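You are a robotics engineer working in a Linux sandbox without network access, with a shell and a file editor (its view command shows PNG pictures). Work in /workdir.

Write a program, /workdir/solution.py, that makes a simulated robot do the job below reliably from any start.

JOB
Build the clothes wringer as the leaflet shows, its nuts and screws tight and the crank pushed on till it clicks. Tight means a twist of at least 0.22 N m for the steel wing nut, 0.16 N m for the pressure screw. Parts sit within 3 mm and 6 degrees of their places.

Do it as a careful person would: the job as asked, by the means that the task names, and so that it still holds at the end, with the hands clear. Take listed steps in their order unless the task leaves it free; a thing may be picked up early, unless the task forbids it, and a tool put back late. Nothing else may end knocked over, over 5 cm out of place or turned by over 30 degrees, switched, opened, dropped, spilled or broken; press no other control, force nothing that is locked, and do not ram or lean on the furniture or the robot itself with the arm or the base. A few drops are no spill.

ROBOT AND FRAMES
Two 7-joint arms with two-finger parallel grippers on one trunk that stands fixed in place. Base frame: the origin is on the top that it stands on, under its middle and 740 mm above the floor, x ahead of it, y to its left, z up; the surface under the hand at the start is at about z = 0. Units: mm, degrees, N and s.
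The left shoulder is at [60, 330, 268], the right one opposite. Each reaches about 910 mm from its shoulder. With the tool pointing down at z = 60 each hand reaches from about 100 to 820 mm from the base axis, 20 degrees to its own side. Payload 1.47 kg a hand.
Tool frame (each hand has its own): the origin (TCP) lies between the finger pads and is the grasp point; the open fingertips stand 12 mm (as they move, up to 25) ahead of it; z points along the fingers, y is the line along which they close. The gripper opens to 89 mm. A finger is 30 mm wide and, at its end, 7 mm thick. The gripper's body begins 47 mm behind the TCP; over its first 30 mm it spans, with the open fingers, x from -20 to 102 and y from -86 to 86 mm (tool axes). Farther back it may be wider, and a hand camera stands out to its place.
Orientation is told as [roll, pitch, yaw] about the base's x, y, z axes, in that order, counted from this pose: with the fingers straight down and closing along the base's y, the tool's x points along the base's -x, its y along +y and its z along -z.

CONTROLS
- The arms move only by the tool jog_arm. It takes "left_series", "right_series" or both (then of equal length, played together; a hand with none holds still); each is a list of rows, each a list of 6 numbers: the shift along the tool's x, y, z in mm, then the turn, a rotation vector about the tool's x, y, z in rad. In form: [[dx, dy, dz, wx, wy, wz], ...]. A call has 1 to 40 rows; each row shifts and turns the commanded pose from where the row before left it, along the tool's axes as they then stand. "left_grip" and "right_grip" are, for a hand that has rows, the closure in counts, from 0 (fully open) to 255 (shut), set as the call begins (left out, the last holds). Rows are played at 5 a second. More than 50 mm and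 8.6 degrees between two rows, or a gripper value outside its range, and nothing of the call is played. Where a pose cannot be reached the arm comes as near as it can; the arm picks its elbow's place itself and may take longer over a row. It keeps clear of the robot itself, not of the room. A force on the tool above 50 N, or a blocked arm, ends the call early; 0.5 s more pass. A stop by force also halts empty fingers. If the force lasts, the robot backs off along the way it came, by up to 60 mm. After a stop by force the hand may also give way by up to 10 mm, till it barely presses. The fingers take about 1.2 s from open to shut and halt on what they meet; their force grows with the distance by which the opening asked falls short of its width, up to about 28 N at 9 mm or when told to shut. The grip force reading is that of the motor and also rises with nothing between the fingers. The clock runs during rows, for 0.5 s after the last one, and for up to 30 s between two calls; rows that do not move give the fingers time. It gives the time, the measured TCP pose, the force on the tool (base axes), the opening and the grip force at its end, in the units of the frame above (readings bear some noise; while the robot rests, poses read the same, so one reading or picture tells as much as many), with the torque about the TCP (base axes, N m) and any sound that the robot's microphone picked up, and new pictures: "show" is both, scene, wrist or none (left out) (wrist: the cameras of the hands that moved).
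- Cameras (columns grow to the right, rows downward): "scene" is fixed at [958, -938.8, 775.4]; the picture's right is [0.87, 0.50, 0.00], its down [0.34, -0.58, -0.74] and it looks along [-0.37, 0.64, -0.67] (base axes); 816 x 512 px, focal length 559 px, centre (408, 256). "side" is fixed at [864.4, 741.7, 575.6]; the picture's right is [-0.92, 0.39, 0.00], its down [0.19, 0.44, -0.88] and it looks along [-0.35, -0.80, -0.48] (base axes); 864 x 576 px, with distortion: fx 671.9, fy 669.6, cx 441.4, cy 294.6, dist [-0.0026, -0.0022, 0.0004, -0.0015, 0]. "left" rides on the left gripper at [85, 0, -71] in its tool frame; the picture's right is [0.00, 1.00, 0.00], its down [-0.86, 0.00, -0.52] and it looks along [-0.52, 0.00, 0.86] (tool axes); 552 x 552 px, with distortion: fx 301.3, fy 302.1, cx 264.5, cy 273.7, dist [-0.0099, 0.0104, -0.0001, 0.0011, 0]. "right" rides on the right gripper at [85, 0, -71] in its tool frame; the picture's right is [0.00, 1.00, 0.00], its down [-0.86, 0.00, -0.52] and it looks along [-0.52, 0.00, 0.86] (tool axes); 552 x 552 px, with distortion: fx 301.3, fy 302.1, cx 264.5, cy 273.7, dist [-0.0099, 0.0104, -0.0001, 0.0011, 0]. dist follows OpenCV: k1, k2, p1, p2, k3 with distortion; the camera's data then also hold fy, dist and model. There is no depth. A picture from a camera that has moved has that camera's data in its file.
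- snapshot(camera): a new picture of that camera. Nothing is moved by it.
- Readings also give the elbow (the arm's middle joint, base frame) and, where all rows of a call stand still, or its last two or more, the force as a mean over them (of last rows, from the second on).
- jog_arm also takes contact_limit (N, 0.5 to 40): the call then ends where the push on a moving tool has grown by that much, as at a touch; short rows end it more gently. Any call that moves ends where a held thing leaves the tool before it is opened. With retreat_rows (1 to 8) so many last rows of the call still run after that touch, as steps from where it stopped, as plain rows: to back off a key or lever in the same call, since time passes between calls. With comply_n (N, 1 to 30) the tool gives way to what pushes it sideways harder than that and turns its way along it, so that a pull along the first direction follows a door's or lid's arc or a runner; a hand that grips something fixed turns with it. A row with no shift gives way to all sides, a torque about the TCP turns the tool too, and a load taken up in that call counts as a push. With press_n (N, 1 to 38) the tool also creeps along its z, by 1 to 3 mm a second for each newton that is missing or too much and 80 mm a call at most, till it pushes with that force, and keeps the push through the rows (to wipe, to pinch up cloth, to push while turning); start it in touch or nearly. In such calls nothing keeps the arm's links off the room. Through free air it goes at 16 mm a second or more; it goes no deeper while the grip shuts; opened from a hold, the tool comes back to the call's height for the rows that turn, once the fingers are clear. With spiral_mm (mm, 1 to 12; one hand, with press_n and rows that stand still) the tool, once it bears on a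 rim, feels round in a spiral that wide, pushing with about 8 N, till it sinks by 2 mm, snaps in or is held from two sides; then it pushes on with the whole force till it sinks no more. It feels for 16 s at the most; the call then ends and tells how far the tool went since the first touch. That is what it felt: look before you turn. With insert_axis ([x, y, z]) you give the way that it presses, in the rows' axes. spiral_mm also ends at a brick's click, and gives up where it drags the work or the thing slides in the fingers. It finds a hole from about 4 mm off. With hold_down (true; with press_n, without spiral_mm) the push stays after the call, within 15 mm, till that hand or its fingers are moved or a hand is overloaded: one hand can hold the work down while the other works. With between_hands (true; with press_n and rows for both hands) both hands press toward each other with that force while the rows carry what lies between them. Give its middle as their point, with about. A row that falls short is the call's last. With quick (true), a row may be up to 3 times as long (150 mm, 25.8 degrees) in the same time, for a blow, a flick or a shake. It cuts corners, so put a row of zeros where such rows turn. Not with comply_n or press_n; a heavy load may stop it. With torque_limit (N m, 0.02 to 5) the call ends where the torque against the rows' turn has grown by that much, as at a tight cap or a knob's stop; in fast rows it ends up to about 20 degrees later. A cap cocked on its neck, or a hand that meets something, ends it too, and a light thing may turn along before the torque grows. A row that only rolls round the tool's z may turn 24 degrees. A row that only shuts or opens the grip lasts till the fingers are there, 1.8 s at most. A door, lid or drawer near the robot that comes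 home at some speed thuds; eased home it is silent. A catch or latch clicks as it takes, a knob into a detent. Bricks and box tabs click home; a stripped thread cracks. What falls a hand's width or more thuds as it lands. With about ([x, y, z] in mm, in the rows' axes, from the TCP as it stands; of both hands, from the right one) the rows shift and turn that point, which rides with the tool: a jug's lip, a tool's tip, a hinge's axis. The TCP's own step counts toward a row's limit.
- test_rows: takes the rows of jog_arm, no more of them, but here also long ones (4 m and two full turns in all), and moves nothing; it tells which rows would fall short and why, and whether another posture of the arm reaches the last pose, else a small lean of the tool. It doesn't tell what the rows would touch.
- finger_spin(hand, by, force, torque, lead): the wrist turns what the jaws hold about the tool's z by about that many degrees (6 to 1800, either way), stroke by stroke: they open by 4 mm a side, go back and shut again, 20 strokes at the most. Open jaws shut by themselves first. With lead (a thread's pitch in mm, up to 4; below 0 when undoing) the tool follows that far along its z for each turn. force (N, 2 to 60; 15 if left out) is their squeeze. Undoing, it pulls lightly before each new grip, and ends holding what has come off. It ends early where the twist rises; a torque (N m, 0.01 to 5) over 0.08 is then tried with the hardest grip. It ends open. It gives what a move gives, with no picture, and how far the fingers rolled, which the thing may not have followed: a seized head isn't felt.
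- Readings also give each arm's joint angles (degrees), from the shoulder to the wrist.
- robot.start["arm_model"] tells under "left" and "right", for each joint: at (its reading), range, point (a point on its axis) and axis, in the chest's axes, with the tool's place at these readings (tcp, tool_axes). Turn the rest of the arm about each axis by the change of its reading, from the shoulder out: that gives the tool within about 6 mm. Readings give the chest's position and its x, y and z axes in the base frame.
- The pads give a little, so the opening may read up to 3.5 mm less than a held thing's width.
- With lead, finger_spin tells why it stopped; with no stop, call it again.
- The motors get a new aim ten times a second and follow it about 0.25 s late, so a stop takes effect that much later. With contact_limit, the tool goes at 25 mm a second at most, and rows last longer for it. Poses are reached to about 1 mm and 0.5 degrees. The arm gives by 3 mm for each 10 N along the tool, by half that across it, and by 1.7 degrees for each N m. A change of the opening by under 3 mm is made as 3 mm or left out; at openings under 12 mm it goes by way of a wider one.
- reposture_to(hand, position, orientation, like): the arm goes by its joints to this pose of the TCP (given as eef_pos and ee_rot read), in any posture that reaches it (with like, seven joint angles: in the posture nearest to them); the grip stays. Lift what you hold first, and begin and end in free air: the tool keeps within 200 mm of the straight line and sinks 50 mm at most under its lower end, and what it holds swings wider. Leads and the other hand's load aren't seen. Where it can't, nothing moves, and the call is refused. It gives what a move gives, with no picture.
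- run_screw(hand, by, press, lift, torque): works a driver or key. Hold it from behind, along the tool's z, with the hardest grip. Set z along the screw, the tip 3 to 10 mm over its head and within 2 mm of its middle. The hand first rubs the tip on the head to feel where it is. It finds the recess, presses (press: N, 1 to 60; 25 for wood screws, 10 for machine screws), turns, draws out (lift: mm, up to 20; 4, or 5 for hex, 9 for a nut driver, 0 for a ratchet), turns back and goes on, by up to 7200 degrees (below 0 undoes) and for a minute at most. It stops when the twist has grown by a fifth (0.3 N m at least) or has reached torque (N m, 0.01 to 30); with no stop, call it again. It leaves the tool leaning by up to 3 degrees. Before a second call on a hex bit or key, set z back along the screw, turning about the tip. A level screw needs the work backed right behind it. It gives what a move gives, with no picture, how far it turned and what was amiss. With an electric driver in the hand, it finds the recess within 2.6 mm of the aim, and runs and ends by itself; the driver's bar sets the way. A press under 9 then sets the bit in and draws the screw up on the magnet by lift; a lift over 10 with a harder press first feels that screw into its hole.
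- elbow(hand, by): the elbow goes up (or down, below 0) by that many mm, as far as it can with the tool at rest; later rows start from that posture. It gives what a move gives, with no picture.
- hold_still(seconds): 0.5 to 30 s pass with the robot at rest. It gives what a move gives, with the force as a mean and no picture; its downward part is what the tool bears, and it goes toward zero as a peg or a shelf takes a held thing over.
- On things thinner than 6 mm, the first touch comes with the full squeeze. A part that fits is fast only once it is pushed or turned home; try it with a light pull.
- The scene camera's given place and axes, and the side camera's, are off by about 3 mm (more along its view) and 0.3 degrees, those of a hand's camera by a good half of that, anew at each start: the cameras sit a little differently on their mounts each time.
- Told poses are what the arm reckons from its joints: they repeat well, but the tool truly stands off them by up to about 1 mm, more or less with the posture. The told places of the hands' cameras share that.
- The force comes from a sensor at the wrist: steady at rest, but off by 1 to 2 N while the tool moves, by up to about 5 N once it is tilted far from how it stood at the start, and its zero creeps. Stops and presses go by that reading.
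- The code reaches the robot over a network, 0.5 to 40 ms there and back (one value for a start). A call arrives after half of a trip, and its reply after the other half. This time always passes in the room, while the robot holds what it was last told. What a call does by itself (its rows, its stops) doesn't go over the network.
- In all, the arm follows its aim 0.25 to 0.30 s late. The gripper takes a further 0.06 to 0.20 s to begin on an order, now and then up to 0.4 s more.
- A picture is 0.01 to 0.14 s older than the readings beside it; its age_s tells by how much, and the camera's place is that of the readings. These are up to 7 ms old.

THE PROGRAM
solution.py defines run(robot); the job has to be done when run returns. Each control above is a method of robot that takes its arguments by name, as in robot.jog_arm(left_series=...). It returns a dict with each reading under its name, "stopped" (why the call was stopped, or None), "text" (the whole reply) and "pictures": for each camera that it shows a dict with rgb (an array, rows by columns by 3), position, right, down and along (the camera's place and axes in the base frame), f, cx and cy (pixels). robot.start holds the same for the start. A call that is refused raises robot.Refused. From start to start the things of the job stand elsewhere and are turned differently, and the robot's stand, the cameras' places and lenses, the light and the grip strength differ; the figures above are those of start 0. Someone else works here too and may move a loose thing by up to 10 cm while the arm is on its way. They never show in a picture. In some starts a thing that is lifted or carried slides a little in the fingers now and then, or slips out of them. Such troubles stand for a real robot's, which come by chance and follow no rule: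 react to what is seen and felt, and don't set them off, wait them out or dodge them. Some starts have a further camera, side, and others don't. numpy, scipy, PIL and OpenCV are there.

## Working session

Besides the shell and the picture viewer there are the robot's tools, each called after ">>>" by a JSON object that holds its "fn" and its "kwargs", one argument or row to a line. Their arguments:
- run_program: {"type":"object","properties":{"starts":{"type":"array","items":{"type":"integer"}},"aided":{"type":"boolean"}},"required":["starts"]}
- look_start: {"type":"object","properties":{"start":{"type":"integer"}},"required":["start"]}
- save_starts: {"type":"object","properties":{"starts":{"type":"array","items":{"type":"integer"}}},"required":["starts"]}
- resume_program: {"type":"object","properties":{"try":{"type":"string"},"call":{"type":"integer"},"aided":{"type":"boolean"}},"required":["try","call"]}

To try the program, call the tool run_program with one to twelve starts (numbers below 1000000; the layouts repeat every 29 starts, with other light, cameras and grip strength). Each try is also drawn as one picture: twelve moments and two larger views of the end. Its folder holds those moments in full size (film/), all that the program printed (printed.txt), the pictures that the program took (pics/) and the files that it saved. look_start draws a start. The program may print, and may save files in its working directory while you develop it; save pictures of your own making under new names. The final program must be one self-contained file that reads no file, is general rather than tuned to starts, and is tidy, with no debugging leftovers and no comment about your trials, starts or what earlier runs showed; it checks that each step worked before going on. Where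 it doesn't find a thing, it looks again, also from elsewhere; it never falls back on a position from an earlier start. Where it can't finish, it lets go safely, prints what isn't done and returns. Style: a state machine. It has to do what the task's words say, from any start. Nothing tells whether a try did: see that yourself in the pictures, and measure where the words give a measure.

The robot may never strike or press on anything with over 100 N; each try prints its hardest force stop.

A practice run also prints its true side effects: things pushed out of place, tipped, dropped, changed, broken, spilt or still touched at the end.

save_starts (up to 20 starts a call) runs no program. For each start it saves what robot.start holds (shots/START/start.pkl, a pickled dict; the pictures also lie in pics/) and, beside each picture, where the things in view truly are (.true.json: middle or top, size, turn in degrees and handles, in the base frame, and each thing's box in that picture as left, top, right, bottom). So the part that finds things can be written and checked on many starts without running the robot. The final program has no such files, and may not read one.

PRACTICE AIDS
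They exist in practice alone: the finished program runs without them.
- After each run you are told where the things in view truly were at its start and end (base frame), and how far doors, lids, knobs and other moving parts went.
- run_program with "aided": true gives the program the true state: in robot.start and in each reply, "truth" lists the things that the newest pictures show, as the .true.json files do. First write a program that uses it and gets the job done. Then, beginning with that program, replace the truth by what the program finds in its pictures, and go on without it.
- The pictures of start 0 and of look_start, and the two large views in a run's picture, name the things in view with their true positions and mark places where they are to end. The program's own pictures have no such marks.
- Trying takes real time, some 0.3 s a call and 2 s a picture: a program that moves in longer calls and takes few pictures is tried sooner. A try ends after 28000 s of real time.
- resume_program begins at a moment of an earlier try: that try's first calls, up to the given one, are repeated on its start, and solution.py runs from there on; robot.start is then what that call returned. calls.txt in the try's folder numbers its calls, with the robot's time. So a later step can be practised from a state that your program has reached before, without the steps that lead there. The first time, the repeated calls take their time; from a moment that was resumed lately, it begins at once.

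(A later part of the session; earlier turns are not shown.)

```bash
cd /workdir; grep -B8 -A4 "left the tool" runs/011_*/log.txt | grep -vE 'leant on|CONTACT|hardest|^    fit' | cut -c1-260 | head -70
```

```text
runs/011_start8/log.txt-    down stop 4.5 [ 0.29 -0.4   0.07] [2.69 3.43 0.19] [-0.01 -0.03  0.27]
runs/011_start8/log.txt-    down stop 4.5 [ 0.24 -0.31  0.07] [ 3.56  4.17 -1.61] [0.08 0.07 0.32]
runs/011_start8/log.txt-    down stop 4.6 [ 0.27 -0.28  0.08] [2.8  3.23 0.39] [0.03 0.02 0.34]
runs/011_start8/log.txt-top beam: the part does not go in
runs/011_start8/log.txt-[135 t=207 r=861] recover: top beam 
runs/011_start8/log.txt-[136 t=208 r=869] carry: top beam (53.9, array([ -1.8 ,  -1.  , -33.1 ,  -0.45,  -0.08,  -0.07]))
runs/011_start8/log.txt:   #137 jog_arm stopped in row 1 (left hand): the held thing left the tool; the commanded pose is now the measured one []
runs/011_start8/log.txt:top beam: the left arm did not arrive: stopped in row 1 (left hand): the held thing left the tool; the commanded pose is now the measured one
runs/011_start8/log.txt-[137 t=209 r=871] recover: top beam 
runs/011_start8/log.txt-[138 t=211 r=876] search: top beam 
runs/011_start8/log.txt-[140 t=215 r=888] choose: top beam 
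runs/011_start8/log.txt-[140 t=215 r=888] search: top beam 
```

View /workdir/pics/leaf.png

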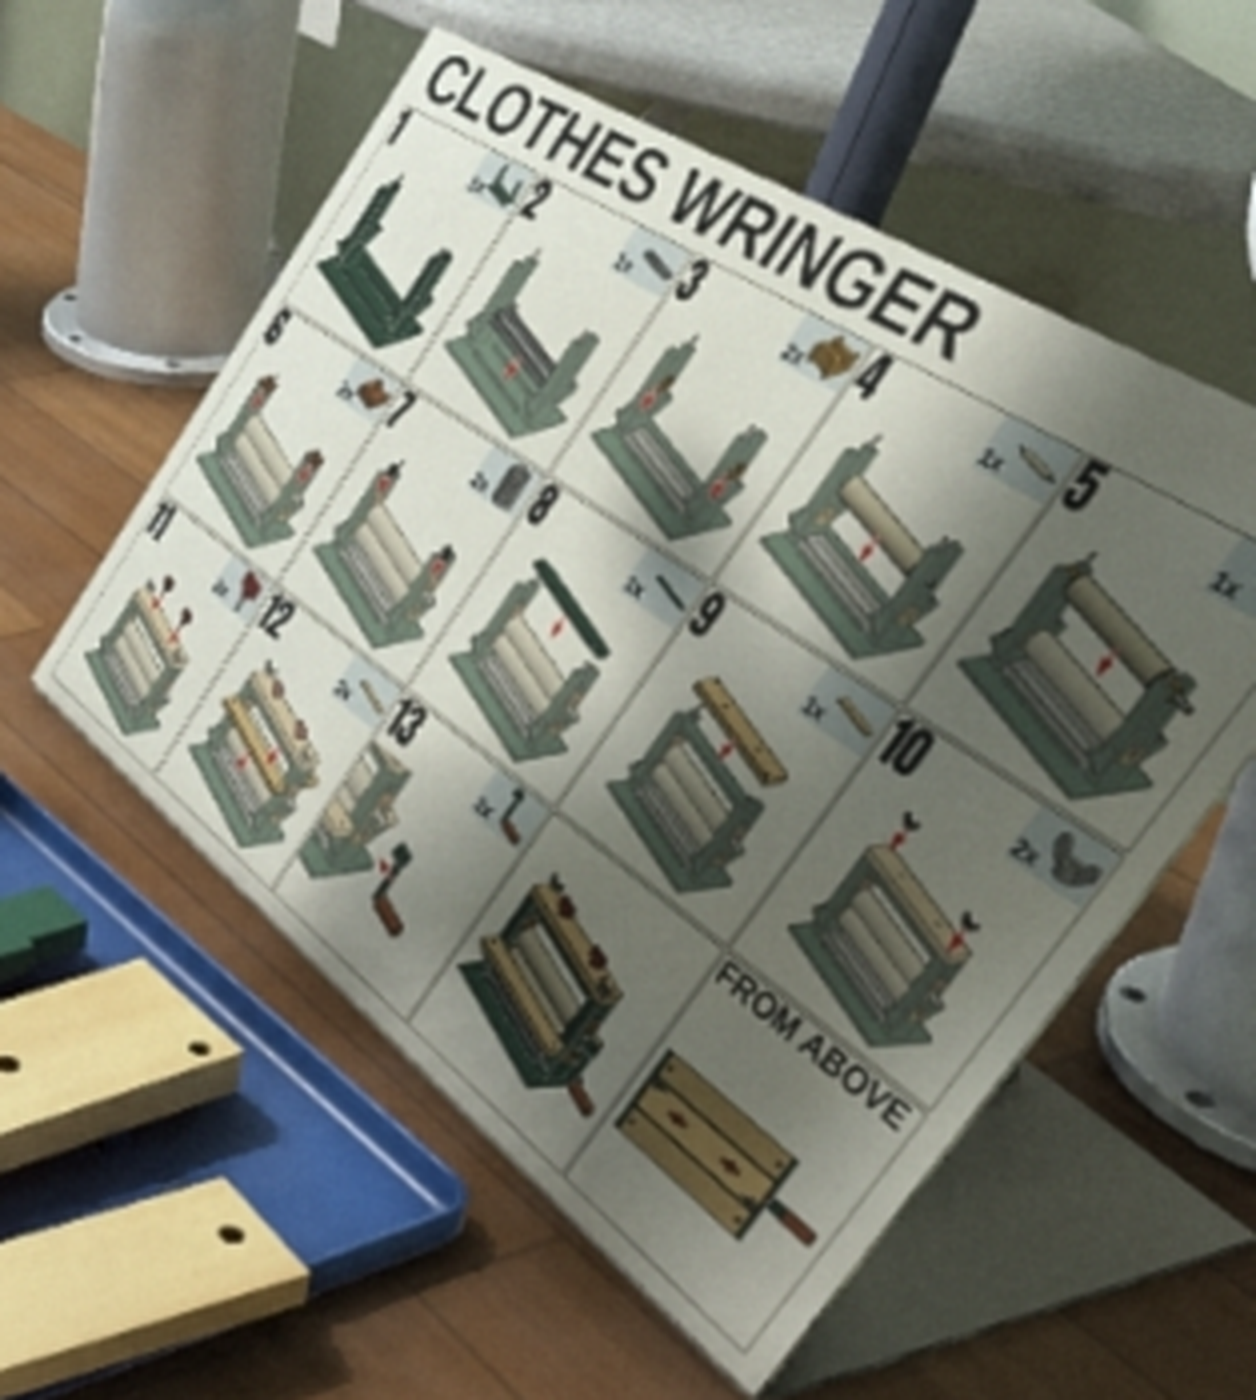

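```bash
cd /workdir; for s in 10 16; do echo == $s; grep -vE 'leant on|CONTACT|hardest|^    fit' runs/011_start$s/log.txt | sed -n '/insert: right wing/,$p' | cut -c1-170 | head -48; done
```

```text
== 10
== 16
```

```bash
cd /workdir; for s in 15; do echo == $s; grep -vE 'leant on|CONTACT|hardest|^    fit' runs/011_start$s/log.txt | sed -n '/insert: right pressure/,$p' | cut -c1-170 | head -64; done
```

```text
== 15
[159 t=240 r=979] insert: right pressure screw 
    down free 19.2 [-0.09  0.05  0.2 ] [0.09 0.11 0.13] [-0.04  0.    0.  ]
[161 t=244 r=992] fasten: right pressure screw 
     touch t 244 tcp [-53.77  -0.28 252.34] yaw 247.6 w 8.0 [ 0.1   0.4   0.   -0.06  0.01  0.  ] 
     lifted t 245 tcp [-53.55  -0.11 255.04] yaw 247.6 w 8.0 [0. 0. 0. 0. 0. 0.] 
     pressed t 246 tcp [-54.94   0.08 244.94] yaw 247.6 w 8.0 [0.15 0.16 0.1  0.06 0.03 0.  ] 
     q0 t 248 tcp [-54.55  -0.06 240.74] yaw 202.4 w 8.0 [-1.56 -0.12  3.14  0.05  0.04  0.01] 
     q1 t 249 tcp [-54.65  -0.05 240.64] yaw 157.3 w 8.0 [-1.36  1.58  4.54  0.11  0.02  0.02] 
     q2 t 251 tcp [-54.87  -0.12 239.14] yaw 112.4 w 8.4 [ 0.14  0.58  4.24  0.45 -0.08  0.04] 
     q3 t 252 tcp [-55.19  -1.09 239.04] yaw 67.4 w 8.0 [1.54 1.38 4.04 0.15 0.09 0.04] 
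     pull t 253 tcp [-55.27  -0.87 239.14] yaw 67.3 w 8.0 [2.34 1.67 1.14 0.12 0.01 0.04] 
     regrip t 260 tcp [-55.79  -1.01 239.24] yaw 247.6 w 8.0 [0.61 0.08 2.76 0.   0.12 0.  ] 
     stroke 1 t 261 tcp [-56.31   0.37 239.64] yaw 216.2 w 8.4 [ 0.14 -0.22  1.14  0.13  0.08  0.06] 
     fine t 262 tcp [-56.43   0.29 239.74] yaw 211.8 w 8.4 [ 0.36 -0.31  0.81  0.28  0.11  0.02] 
     more t 264 tcp [-56.45   0.09 240.04] yaw 183.0 w 8.8 [ 0.14 -0.22  0.94  0.32  0.08  0.  ] 
     fine t 265 tcp [-56.34   0.17 240.04] yaw 179.2 w 8.8 [-0.11 -0.79  1.39  0.35  0.12  0.05] 
     fine t 266 tcp [-56.18  -0.15 240.54] yaw 175.4 w 8.8 [-0.53  0.75  1.43  0.47  0.14  0.07] 
     fine t 267 tcp [-56.17  -0.05 240.84] yaw 171.1 w 8.8 [ 0.01 -0.86  1.75  0.37  0.08  0.02] 
     more t 270 tcp [-56.09  -0.26 238.24] yaw 67.3 w 8.0 [ 0.54 -0.92  3.24  0.2   0.08  0.02] 
     pull t 272 tcp [-56.31  -0.33 238.34] yaw 67.7 w 8.0 [ 0.2  -0.12 -0.05  0.17  0.02  0.03] 
    TRUTH screw in frame [-133.5 -137.2   27.7] yaw 90.0 tilt 0 minus mine [ -1.  -58.6  27.5] frame err [-0.5  0.6] 97.5
     regrip t 278 tcp [-56.46  -0.72 238.54] yaw 247.6 w 8.0 [-0.17  0.17  2.25  0.04  0.07 -0.01] 
     stroke 2 t 279 tcp [-56.31  -0.33 238.54] yaw 224.2 w 8.0 [ 0.14 -0.12  0.84  0.13  0.08  0.02] 
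     fine t 280 tcp [-56.37  -0.02 238.64] yaw 219.8 w 8.0 [-0.15 -0.51  0.9   0.22  0.06  0.04] 
     fine t 281 tcp [-56.37  -0.02 238.74] yaw 216.1 w 8.0 [-0.14 -0.68  0.76  0.27  0.09  0.03] 
     fine t 282 tcp [-56.35   0.08 238.84] yaw 212.1 w 8.0 [ 0.02 -0.55  0.77  0.28  0.07  0.02] 
     more t 285 tcp [-56.27  -0.04 239.04] yaw 159.5 w 8.8 [ 0.14 -0.52  0.74  0.32  0.06 -0.01] 
     fine t 286 tcp [-56.    -0.27 239.34] yaw 155.7 w 8.8 [-0.01 -0.93  0.8   0.35  0.09  0.05] 
     fine t 288 tcp [-55.68  -0.21 239.44] yaw 151.7 w 8.8 [ 0.07 -1.22  1.89  0.51  0.1   0.04] 
     fine t 289 tcp [-55.56  -0.03 240.04] yaw 147.6 w 8.8 [-0.08 -0.97  2.07  0.54  0.13  0.04] 
     fine t 290 tcp [-55.72   0.29 239.94] yaw 143.6 w 8.8 [0.08 0.48 1.84 0.56 0.08 0.05] 
     fine t 291 tcp [-56.58  -0.1  239.34] yaw 139.4 w 8.4 [-0.36  0.13  1.67  0.57  0.14  0.03] 
     fine t 292 tcp [-56.19  -0.25 240.14] yaw 135.7 w 8.4 [ 0.57 -0.47  1.8   0.53  0.09  0.03] 
     fine t 293 tcp [-56.31  -0.33 239.54] yaw 131.6 w 8.4 [ 0.13 -1.44  2.28  0.53  0.04  0.03] 
     fine t 295 tcp [-55.71  -0.41 240.34] yaw 127.7 w 8.4 [-0.17 -1.38  2.3   0.53  0.    0.03] 
     fine t 296 tcp [-55.84  -0.6  239.44] yaw 123.6 w 8.4 [ 0.81 -0.89  2.02  0.51 -0.1   0.03] 
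     fine t 297 tcp [-55.7   -0.31 239.94] yaw 119.6 w 8.4 [ 2.6   0.44  1.15  0.55 -0.08  0.01] 
     more t 299 tcp [-56.03  -0.57 238.04] yaw 67.6 w 8.0 [ 2.34  1.38  2.74  0.26 -0.2   0.05] 
     pull t 300 tcp [-56.31  -0.33 238.04] yaw 67.5 w 8.0 [ 3.49  1.41 -0.74  0.21 -0.26  0.03] 
     regrip t 307 tcp [-56.19  -0.95 237.64] yaw 247.8 w 8.0 [ 0.7  -0.27  2.07  0.   -0.06  0.02] 
     stroke 3 t 309 tcp [-56.78  -0.87 237.74] yaw 169.0 w 8.4 [ 1.44  0.38  0.84  0.26 -0.02 -0.01] 
     fine t 310 tcp [-56.98  -0.85 237.84] yaw 164.9 w 8.4 [ 0.45 -0.68  0.98  0.27  0.06  0.03] 
     fine t 312 tcp [-56.91  -1.06 237.94] yaw 161.2 w 8.4 [ 0.56 -0.89  0.97  0.38  0.01  0.03] 
     fine t 313 tcp [-56.68  -0.89 238.14] yaw 157.3 w 8.4 [-0.12 -0.93  1.37  0.41  0.08  0.05] 
     fine t 314 tcp [-56.77  -0.78 238.34] yaw 153.3 w 8.4 [ 0.09 -0.87  1.46  0.44  0.13  0.03] 
     fine t 315 tcp [-56.66  -0.69 237.94] yaw 149.0 w 8.4 [ 0.09 -0.67  1.51  0.43  0.09  0.02] 
     more t 318 tcp [-56.73  -0.48 237.24] yaw 67.6 w 8.0 [-0.26 -0.22  3.24  0.3  -0.05  0.05] 
     regrip t 323 tcp [-56.92  -1.16 237.14] yaw 248.0 w 8.0 [ 0.04 -0.18  1.93  0.01 -0.09  0.03] 
     stroke 4 t 327 tcp [-56.95  -1.36 236.94] yaw 67.7 w 8.0 [ 2.44  1.38  2.34  0.42 -0.24  0.04] 
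     stroke 5 t 336 tcp [-57.36  -0.69 236.04] yaw 67.7 w 8.0 [ 1.34  0.78  2.54  0.33 -0.21  0.02] 
    TRUTH screw in frame [-133.5 -137.2   27.7] yaw 90.0 tilt 0 minus mine [ -1.  -58.6  27.5] frame err [-0.5  0.6] 97.5
     stroke 6 t 344 tcp [-57.1   -0.22 235.64] yaw 157.5 w 8.4 [ 0.84 -0.22  0.54  0.19 -0.02  0.  ] 
     fine t 345 tcp [-57.01  -0.34 235.64] yaw 153.5 w 8.4 [ 0.03 -0.71  0.92  0.35 -0.09  0.02] 
     more t 349 tcp [-56.89  -0.96 235.74] yaw 67.4 w 8.0 [ 0.24  0.48  3.94  0.28 -0.16  0.05] 
     stroke 7 t 356 tcp [-56.89  -1.66 235.34] yaw 67.6 w 8.0 [-0.06  0.08  3.94  0.43 -0.15  0.04] 
     stroke 8 t 366 tcp [-57.07  -1.54 234.94] yaw 67.6 w 8.0 [ 0.94 -0.92  3.74  0.35 -0.16  0.04] 
     stroke 9 t 374 tcp [-57.06  -1.44 234.14] yaw 67.6 w 8.0 [ 0.54  0.18  3.94  0.44 -0.18  0.04] 
     stroke 10 t 382 tcp [-57.34  -0.49 233.64] yaw 127.3 w 8.4 [ 0.74 -0.42  1.64  0.12 -0.16 -0.01] 
     fine t 383 tcp [-57.34  -0.49 233.64] yaw 123.5 w 8.0 [ 0.05 -0.32  0.96  0.09 -0.12  0.03] 
     fine t 384 tcp [-57.35  -0.59 233.64] yaw 119.5 w 8.0 [-0.46 -0.63  0.6   0.25 -0.08  0.04] 
     fine t 385 tcp [-57.14  -0.52 234.04] yaw 115.2 w 8.0 [ 0.54  0.24  0.47  0.4  -0.19  0.02] 
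     more t 387 tcp [-57.5   -0.98 233.64] yaw 67.9 w 8.0 [ 1.44 -0.52  4.74  0.38 -0.29  0.04] 
     stroke 11 t 395 tcp [-57.15  -0.62 232.64] yaw 115.2 w 8.0 [ 0.04 -0.72  1.84  0.04 -0.16  0.04] 
     fine t 396 tcp [-57.24  -0.5  232.64] yaw 111.2 w 8.0 [-0.24 -0.28  0.82  0.04 -0.09  0.05] 
```

```bash
cd /workdir; for s in 10 14 16; do echo == $s; grep -vE 'leant on|CONTACT|hardest|^    fit' runs/011_start$s/log.txt | sed -n '/fasten/,$p' | cut -c1-150 | head -22; done; grep -vE 'leant on|CONTACT|hardest|^    fit' runs/011_start15/log.txt | tail -22 | cut -c1-150
```

```text
== 10
== 14
[88 t=143 r=582] fasten: right wing nut 
     touch t 143 tcp [-117.88   19.85  243.44] yaw 242.3 w 3.8 [-0.4  -0.1   0.7   0.   -0.02  0.01] 
     lifted t 144 tcp [-117.73   18.34  246.44] yaw 242.3 w 3.8 [0. 0. 0. 0. 0. 0.] 
     pressed t 146 tcp [-117.05   18.02  243.33] yaw 242.3 w 3.8 [-0.75 -0.24  3.13 -0.01  0.07 -0.01] 
   #91 finger_spin  ['fingers rolled: 720.0', 'strokes: 5']
     spin t 194 tcp [-118.69   22.68  240.04] yaw 62.4 w 12.8 [-0.05 -0.13 -0.17  0.   -0.01 -0.01] 
    TRUTH nut in frame [-118.1   22.5  213.8] yaw -118.0 tilt 0 minus mine [-230.3   -6.3  211.6] frame err [-1.3 -1.4] 92.1
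   #93 finger_spin  ['fingers rolled: 720.0', 'strokes: 5']
     spin t 250 tcp [-118.09   22.66  238.24] yaw 62.0 w 12.8 [ 0.35 -0.29  0.47  0.04  0.03  0.  ] 
    TRUTH nut in frame [-118.1   22.5  213.8] yaw -118.0 tilt 0 minus mine [-230.3   -6.3  211.6] frame err [-1.3 -1.4] 92.1
   #95 finger_spin  ['fingers rolled: 720.0', 'strokes: 5']
     spin t 301 tcp [-118.29   22.77  238.24] yaw 61.3 w 12.8 [-0.08 -0.64 -0.08  0.08  0.01  0.02] 
    TRUTH nut in frame [-118.1   22.5  213.8] yaw -119.0 tilt 0 minus mine [-230.3   -6.3  211.6] frame err [-1.3 -1.4] 92.1
[96 t=301 r=1365] let_go: right wing nut 
[98 t=304 r=1373] check: right wing nut 
    TRUTH nut in frame [-118.1   22.5  213.8] yaw -119.0 tilt 0 minus mine [-0.3 -0.1 12.7] frame err [-1.3 -1.4] 92.1
[99 t=304 r=1374] choose: left wing nut 
[99 t=304 r=1374] approach: left wing nut ('right', array([ 0.  ,  0.  , 36.98]), 0.0, 17.5, 0.0, True, 0)
    TRUTH nut in frame [-118.1   22.5  213.8] yaw -119.0 tilt 0 minus mine [-227.4  -66.1  211.5] frame err [-1.3 -1.4] 92.1
[103 t=312 r=1396] take: left wing nut 
[106 t=318 r=1414] carry: left wing nut (3.8, array([-0.4 , -0.5 , -0.3 ,  0.08, -0.05,  0.  ]))
[110 t=323 r=1435] insert: left wing nut 
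== 16
     stroke 7 t 517 tcp [ 59.26   0.55 234.3 ] yaw 98.1 w 8.0 [ 1.04 -1.66  3.14 -0.03 -0.02  0.02] 
Traceback (most recent call last):
  File "solution.py", line 1691, in _run
    job.run()
    ~~~~~~~^^
  File "solution.py", line 1202, in run
    state = state()
  File "solution.py", line 1662, in g
    out = f(s)
  File "solution.py", line 1535, in _fasten
    a.play([a.aim] + _turn(s, -180), 46)
    ~~~~~~^^^^^^^^^^^^^^^^^^^^^^^^^^^^^^
  File "solution.py", line 748, in play
    stopped = self.call('jog_arm', **{f'{self.side}_series': rows}, **options)['stopped']
              ~~~~~~~~~^^^^^^^^^^^^^^^^^^^^^^^^^^^^^^^^^^^^^^^^^^^^^^^^^^^^^^^
  File "solution.py", line 734, in call
    reply = getattr(self.robot, control)(**arguments)
  File "solution.py", line 1587, in g
    if rep['t'] > globals().get('T_MAX', 1e9): raise SystemError('dev time cap')
                                               ^^^^^^^^^^^^^^^^^^^^^^^^^^^^^^^^^
SystemError: dev time cap
END ('fasten', 'left pressure screw') calls 310 t 520.2 real 2124
```

```bash
cd /workdir; grep -vE 'leant on|CONTACT|hardest|^    fit' runs/011_start15/log.txt | sed -n '/stroke 11/,/let_go/p' | head -24 | cut -c1-150; grep -h "^   #" runs/011_*/log.txt | sed -E 's/#[0-9]+//; s/[0-9]+(\.[0-9]+)?/N/g' | sort | uniq -c | sort -rn | cut -c1-260 | head -30
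```

```text
     stroke 11 t 395 tcp [-57.15  -0.62 232.64] yaw 115.2 w 8.0 [ 0.04 -0.72  1.84  0.04 -0.16  0.04] 
     fine t 396 tcp [-57.24  -0.5  232.64] yaw 111.2 w 8.0 [-0.24 -0.28  0.82  0.04 -0.09  0.05] 
     fine t 398 tcp [-57.26  -0.7  232.74] yaw 107.2 w 8.0 [-0.49 -0.17  0.76  0.04 -0.1   0.04] 
     fine t 399 tcp [-57.29  -0.9  232.84] yaw 103.1 w 8.0 [-0.29 -0.19  0.72  0.13 -0.11  0.04] 
     fine t 400 tcp [-57.16  -0.72 232.74] yaw 98.9 w 8.0 [-0.52 -0.47  0.5   0.24 -0.06  0.04] 
     fine t 401 tcp [-57.19  -0.91 232.84] yaw 95.3 w 8.0 [-0.19 -0.79  0.65  0.18 -0.11  0.03] 
     fine t 402 tcp [-57.19  -0.91 232.94] yaw 91.1 w 8.0 [-0.2  -0.72  0.68  0.17 -0.15  0.05] 
     fine t 403 tcp [-57.19  -0.91 232.94] yaw 87.1 w 8.0 [-0.33 -0.47  1.05  0.17 -0.11  0.03] 
     fine t 405 tcp [-57.1   -1.03 233.04] yaw 83.3 w 8.0 [-0.08 -0.34  1.12  0.28 -0.09  0.02] 
     more t 406 tcp [-57.2   -1.01 232.94] yaw 67.7 w 8.0 [ 0.24 -0.02  3.54  0.18 -0.18  0.06] 
     stroke 12 t 412 tcp [-57.38  -0.79 232.34] yaw 169.7 w 8.0 [ 0.24 -0.52  1.14  0.07 -0.16 -0.18] 
     fine t 414 tcp [-57.18  -0.81 232.24] yaw 166.8 w 8.0 [ 0.01 -0.13  0.66  0.07 -0.13  0.2 ] 
     fine t 415 tcp [-57.2   -1.01 232.34] yaw 162.4 w 8.0 [-0.35 -0.07  0.8   0.06 -0.12  0.27] 
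     fine t 416 tcp [-57.22  -1.11 232.34] yaw 158.7 w 8.0 [-0.41 -0.34  0.71  0.08 -0.13  0.29] 
     fine t 417 tcp [-57.3   -1.   232.34] yaw 154.7 w 8.0 [-0.62 -0.66  0.46  0.03 -0.11  0.32] 
     fine t 418 tcp [-57.22  -1.11 232.44] yaw 151.7 w 8.8 [-0.37 -1.69  0.8   0.12 -0.1   0.94] 
[258 t=418 r=1680] let_go: right pressure screw 
    446     jog_arm stopped in row N (right hand): CONTACT []
    182     jog_arm  ['the left forearm leant on something, up to N N']
    156     jog_arm  ['hardest press of base, trunk or arm so far: N N']
    125     jog_arm stopped in row N (right hand): CONTACT ['hardest press of base, trunk or arm so far: N N']
    125     jog_arm stopped in row N (left hand): CONTACT ['hardest press of base, trunk or arm so far: N N']
     76     jog_arm stopped in row N (right hand): CONTACT ['the left forearm leant on something, up to N N']
     75     jog_arm stopped in row N (left hand): CONTACT []
     10     jog_arm  ['the left forearm leant on something, up to N N', 'hardest press of base, trunk or arm so far: N N']
      9     jog_arm stopped in row N (right hand): the torque grew by the amount asked; the commanded pose is now the measured one ['the left forearm leant on something, up to N N']
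      6     finger_spin  ['fingers rolled: N', 'strokes: N']
      2     jog_arm stopped in row N (left hand): the arm was blocked (forearm on something outside); the commanded pose is now the measured one ['the left forearm leant on something, up to N N', 'hardest press of base, trunk or arm so far: N N', 'stops so far
      2     jog_arm  ['the left upper arm leant on something, up to N N']
      2     jog_arm  ['the left upper arm leant on something, up to N N', 'hardest press of base, trunk or arm so far: N N']
      1     jog_arm stopped in row N (left hand): the held thing left the tool; the commanded pose is now the measured one []
      1     jog_arm stopped in row N (left hand): the arm was blocked (forearm on something outside); the commanded pose is now the measured one ['the left forearm leant on something, up to N N', 'stops so far: N']
```

```bash
cd /workdir; cat runs/011_start14/log.txt | sed -n '/insert: left wing/,$p' | cut -c1-200 | head -20; cat runs/011_start14/printed.txt | head -30; ls runs/011_start14 | head -20
```

```text
[110 t=323 r=1435] insert: left wing nut 
   #112 jog_arm stopped in row 7 (right hand): CONTACT []
    down stop 9.5 [0.58 0.77 1.08] [-0.63  0.32  0.11] [-0.   -0.07 -0.01]
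   #113 jog_arm stopped in row 2 (right hand): CONTACT []
    down stop 9.5 [0.58 0.77 1.08] [ 0.16 -0.01  0.61] [-0.03 -0.06  0.  ]
   #114 jog_arm stopped in row 2 (right hand): CONTACT []
    down stop 9.5 [0.55 0.81 1.08] [ 3.32 -1.3  -0.1 ] [-0.05 -0.08 -0.01]
   #115 jog_arm stopped in row 2 (right hand): CONTACT []
    down stop 9.5 [0.55 0.81 1.28] [ 3.32 -1.4  -0.2 ] [-0.05 -0.07  0.01]
   #116 jog_arm stopped in row 2 (right hand): CONTACT []
    down stop 9.5 [0.58 0.71 1.08] [ 0.66 -0.12  0.31] [-0.04 -0.09  0.03]
   #117 jog_arm stopped in row 2 (right hand): CONTACT []
    down stop 9.5 [0.59 0.81 1.08] [ 0.35 -0.31  0.81] [-0.04 -0.09  0.03]
[117 t=331 r=1467] fasten: left wing nut 
     touch t 331 tcp [119.3  -19.19 241.88] yaw 272.3 w 3.8 [ 0.4   0.2   0.6   0.1  -0.03  0.03] 
     lifted t 333 tcp [118.42 -18.76 244.88] yaw 272.3 w 3.8 [0. 0. 0. 0. 0. 0.] 
     pressed t 334 tcp [118.88 -19.68 241.98] yaw 272.3 w 3.8 [-1.12 -0.67  4.6  -0.03  0.01  0.01] 
   #120 finger_spin  ['fingers rolled: 720.0', 'strokes: 5']
     spin t 381 tcp [118.09 -19.15 240.08] yaw 92.2 w 12.8 [-0.45 -0.66  0.89  0.01  0.05 -0.01] 
    TRUTH nut in frame [-117.4   22.1  214. ] yaw -119.0 tilt 0 minus mine [-227.4  -66.1  211.5] frame err [-1.4 -0.5] 91.8
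END ('finish', None) calls 128 t 515.4 real 2336
calls.txt
film
film.png
fits.pkl
lag.pkl
log.txt
pics
printed.txt
s0000.pkl
s0004.pkl
s0005.pkl
s0025.pkl
s0029.pkl
s0032.pkl
s0036.pkl
s0038.pkl
s0040.pkl
s0041.pkl
s0045.pkl
s0048.pkl
```

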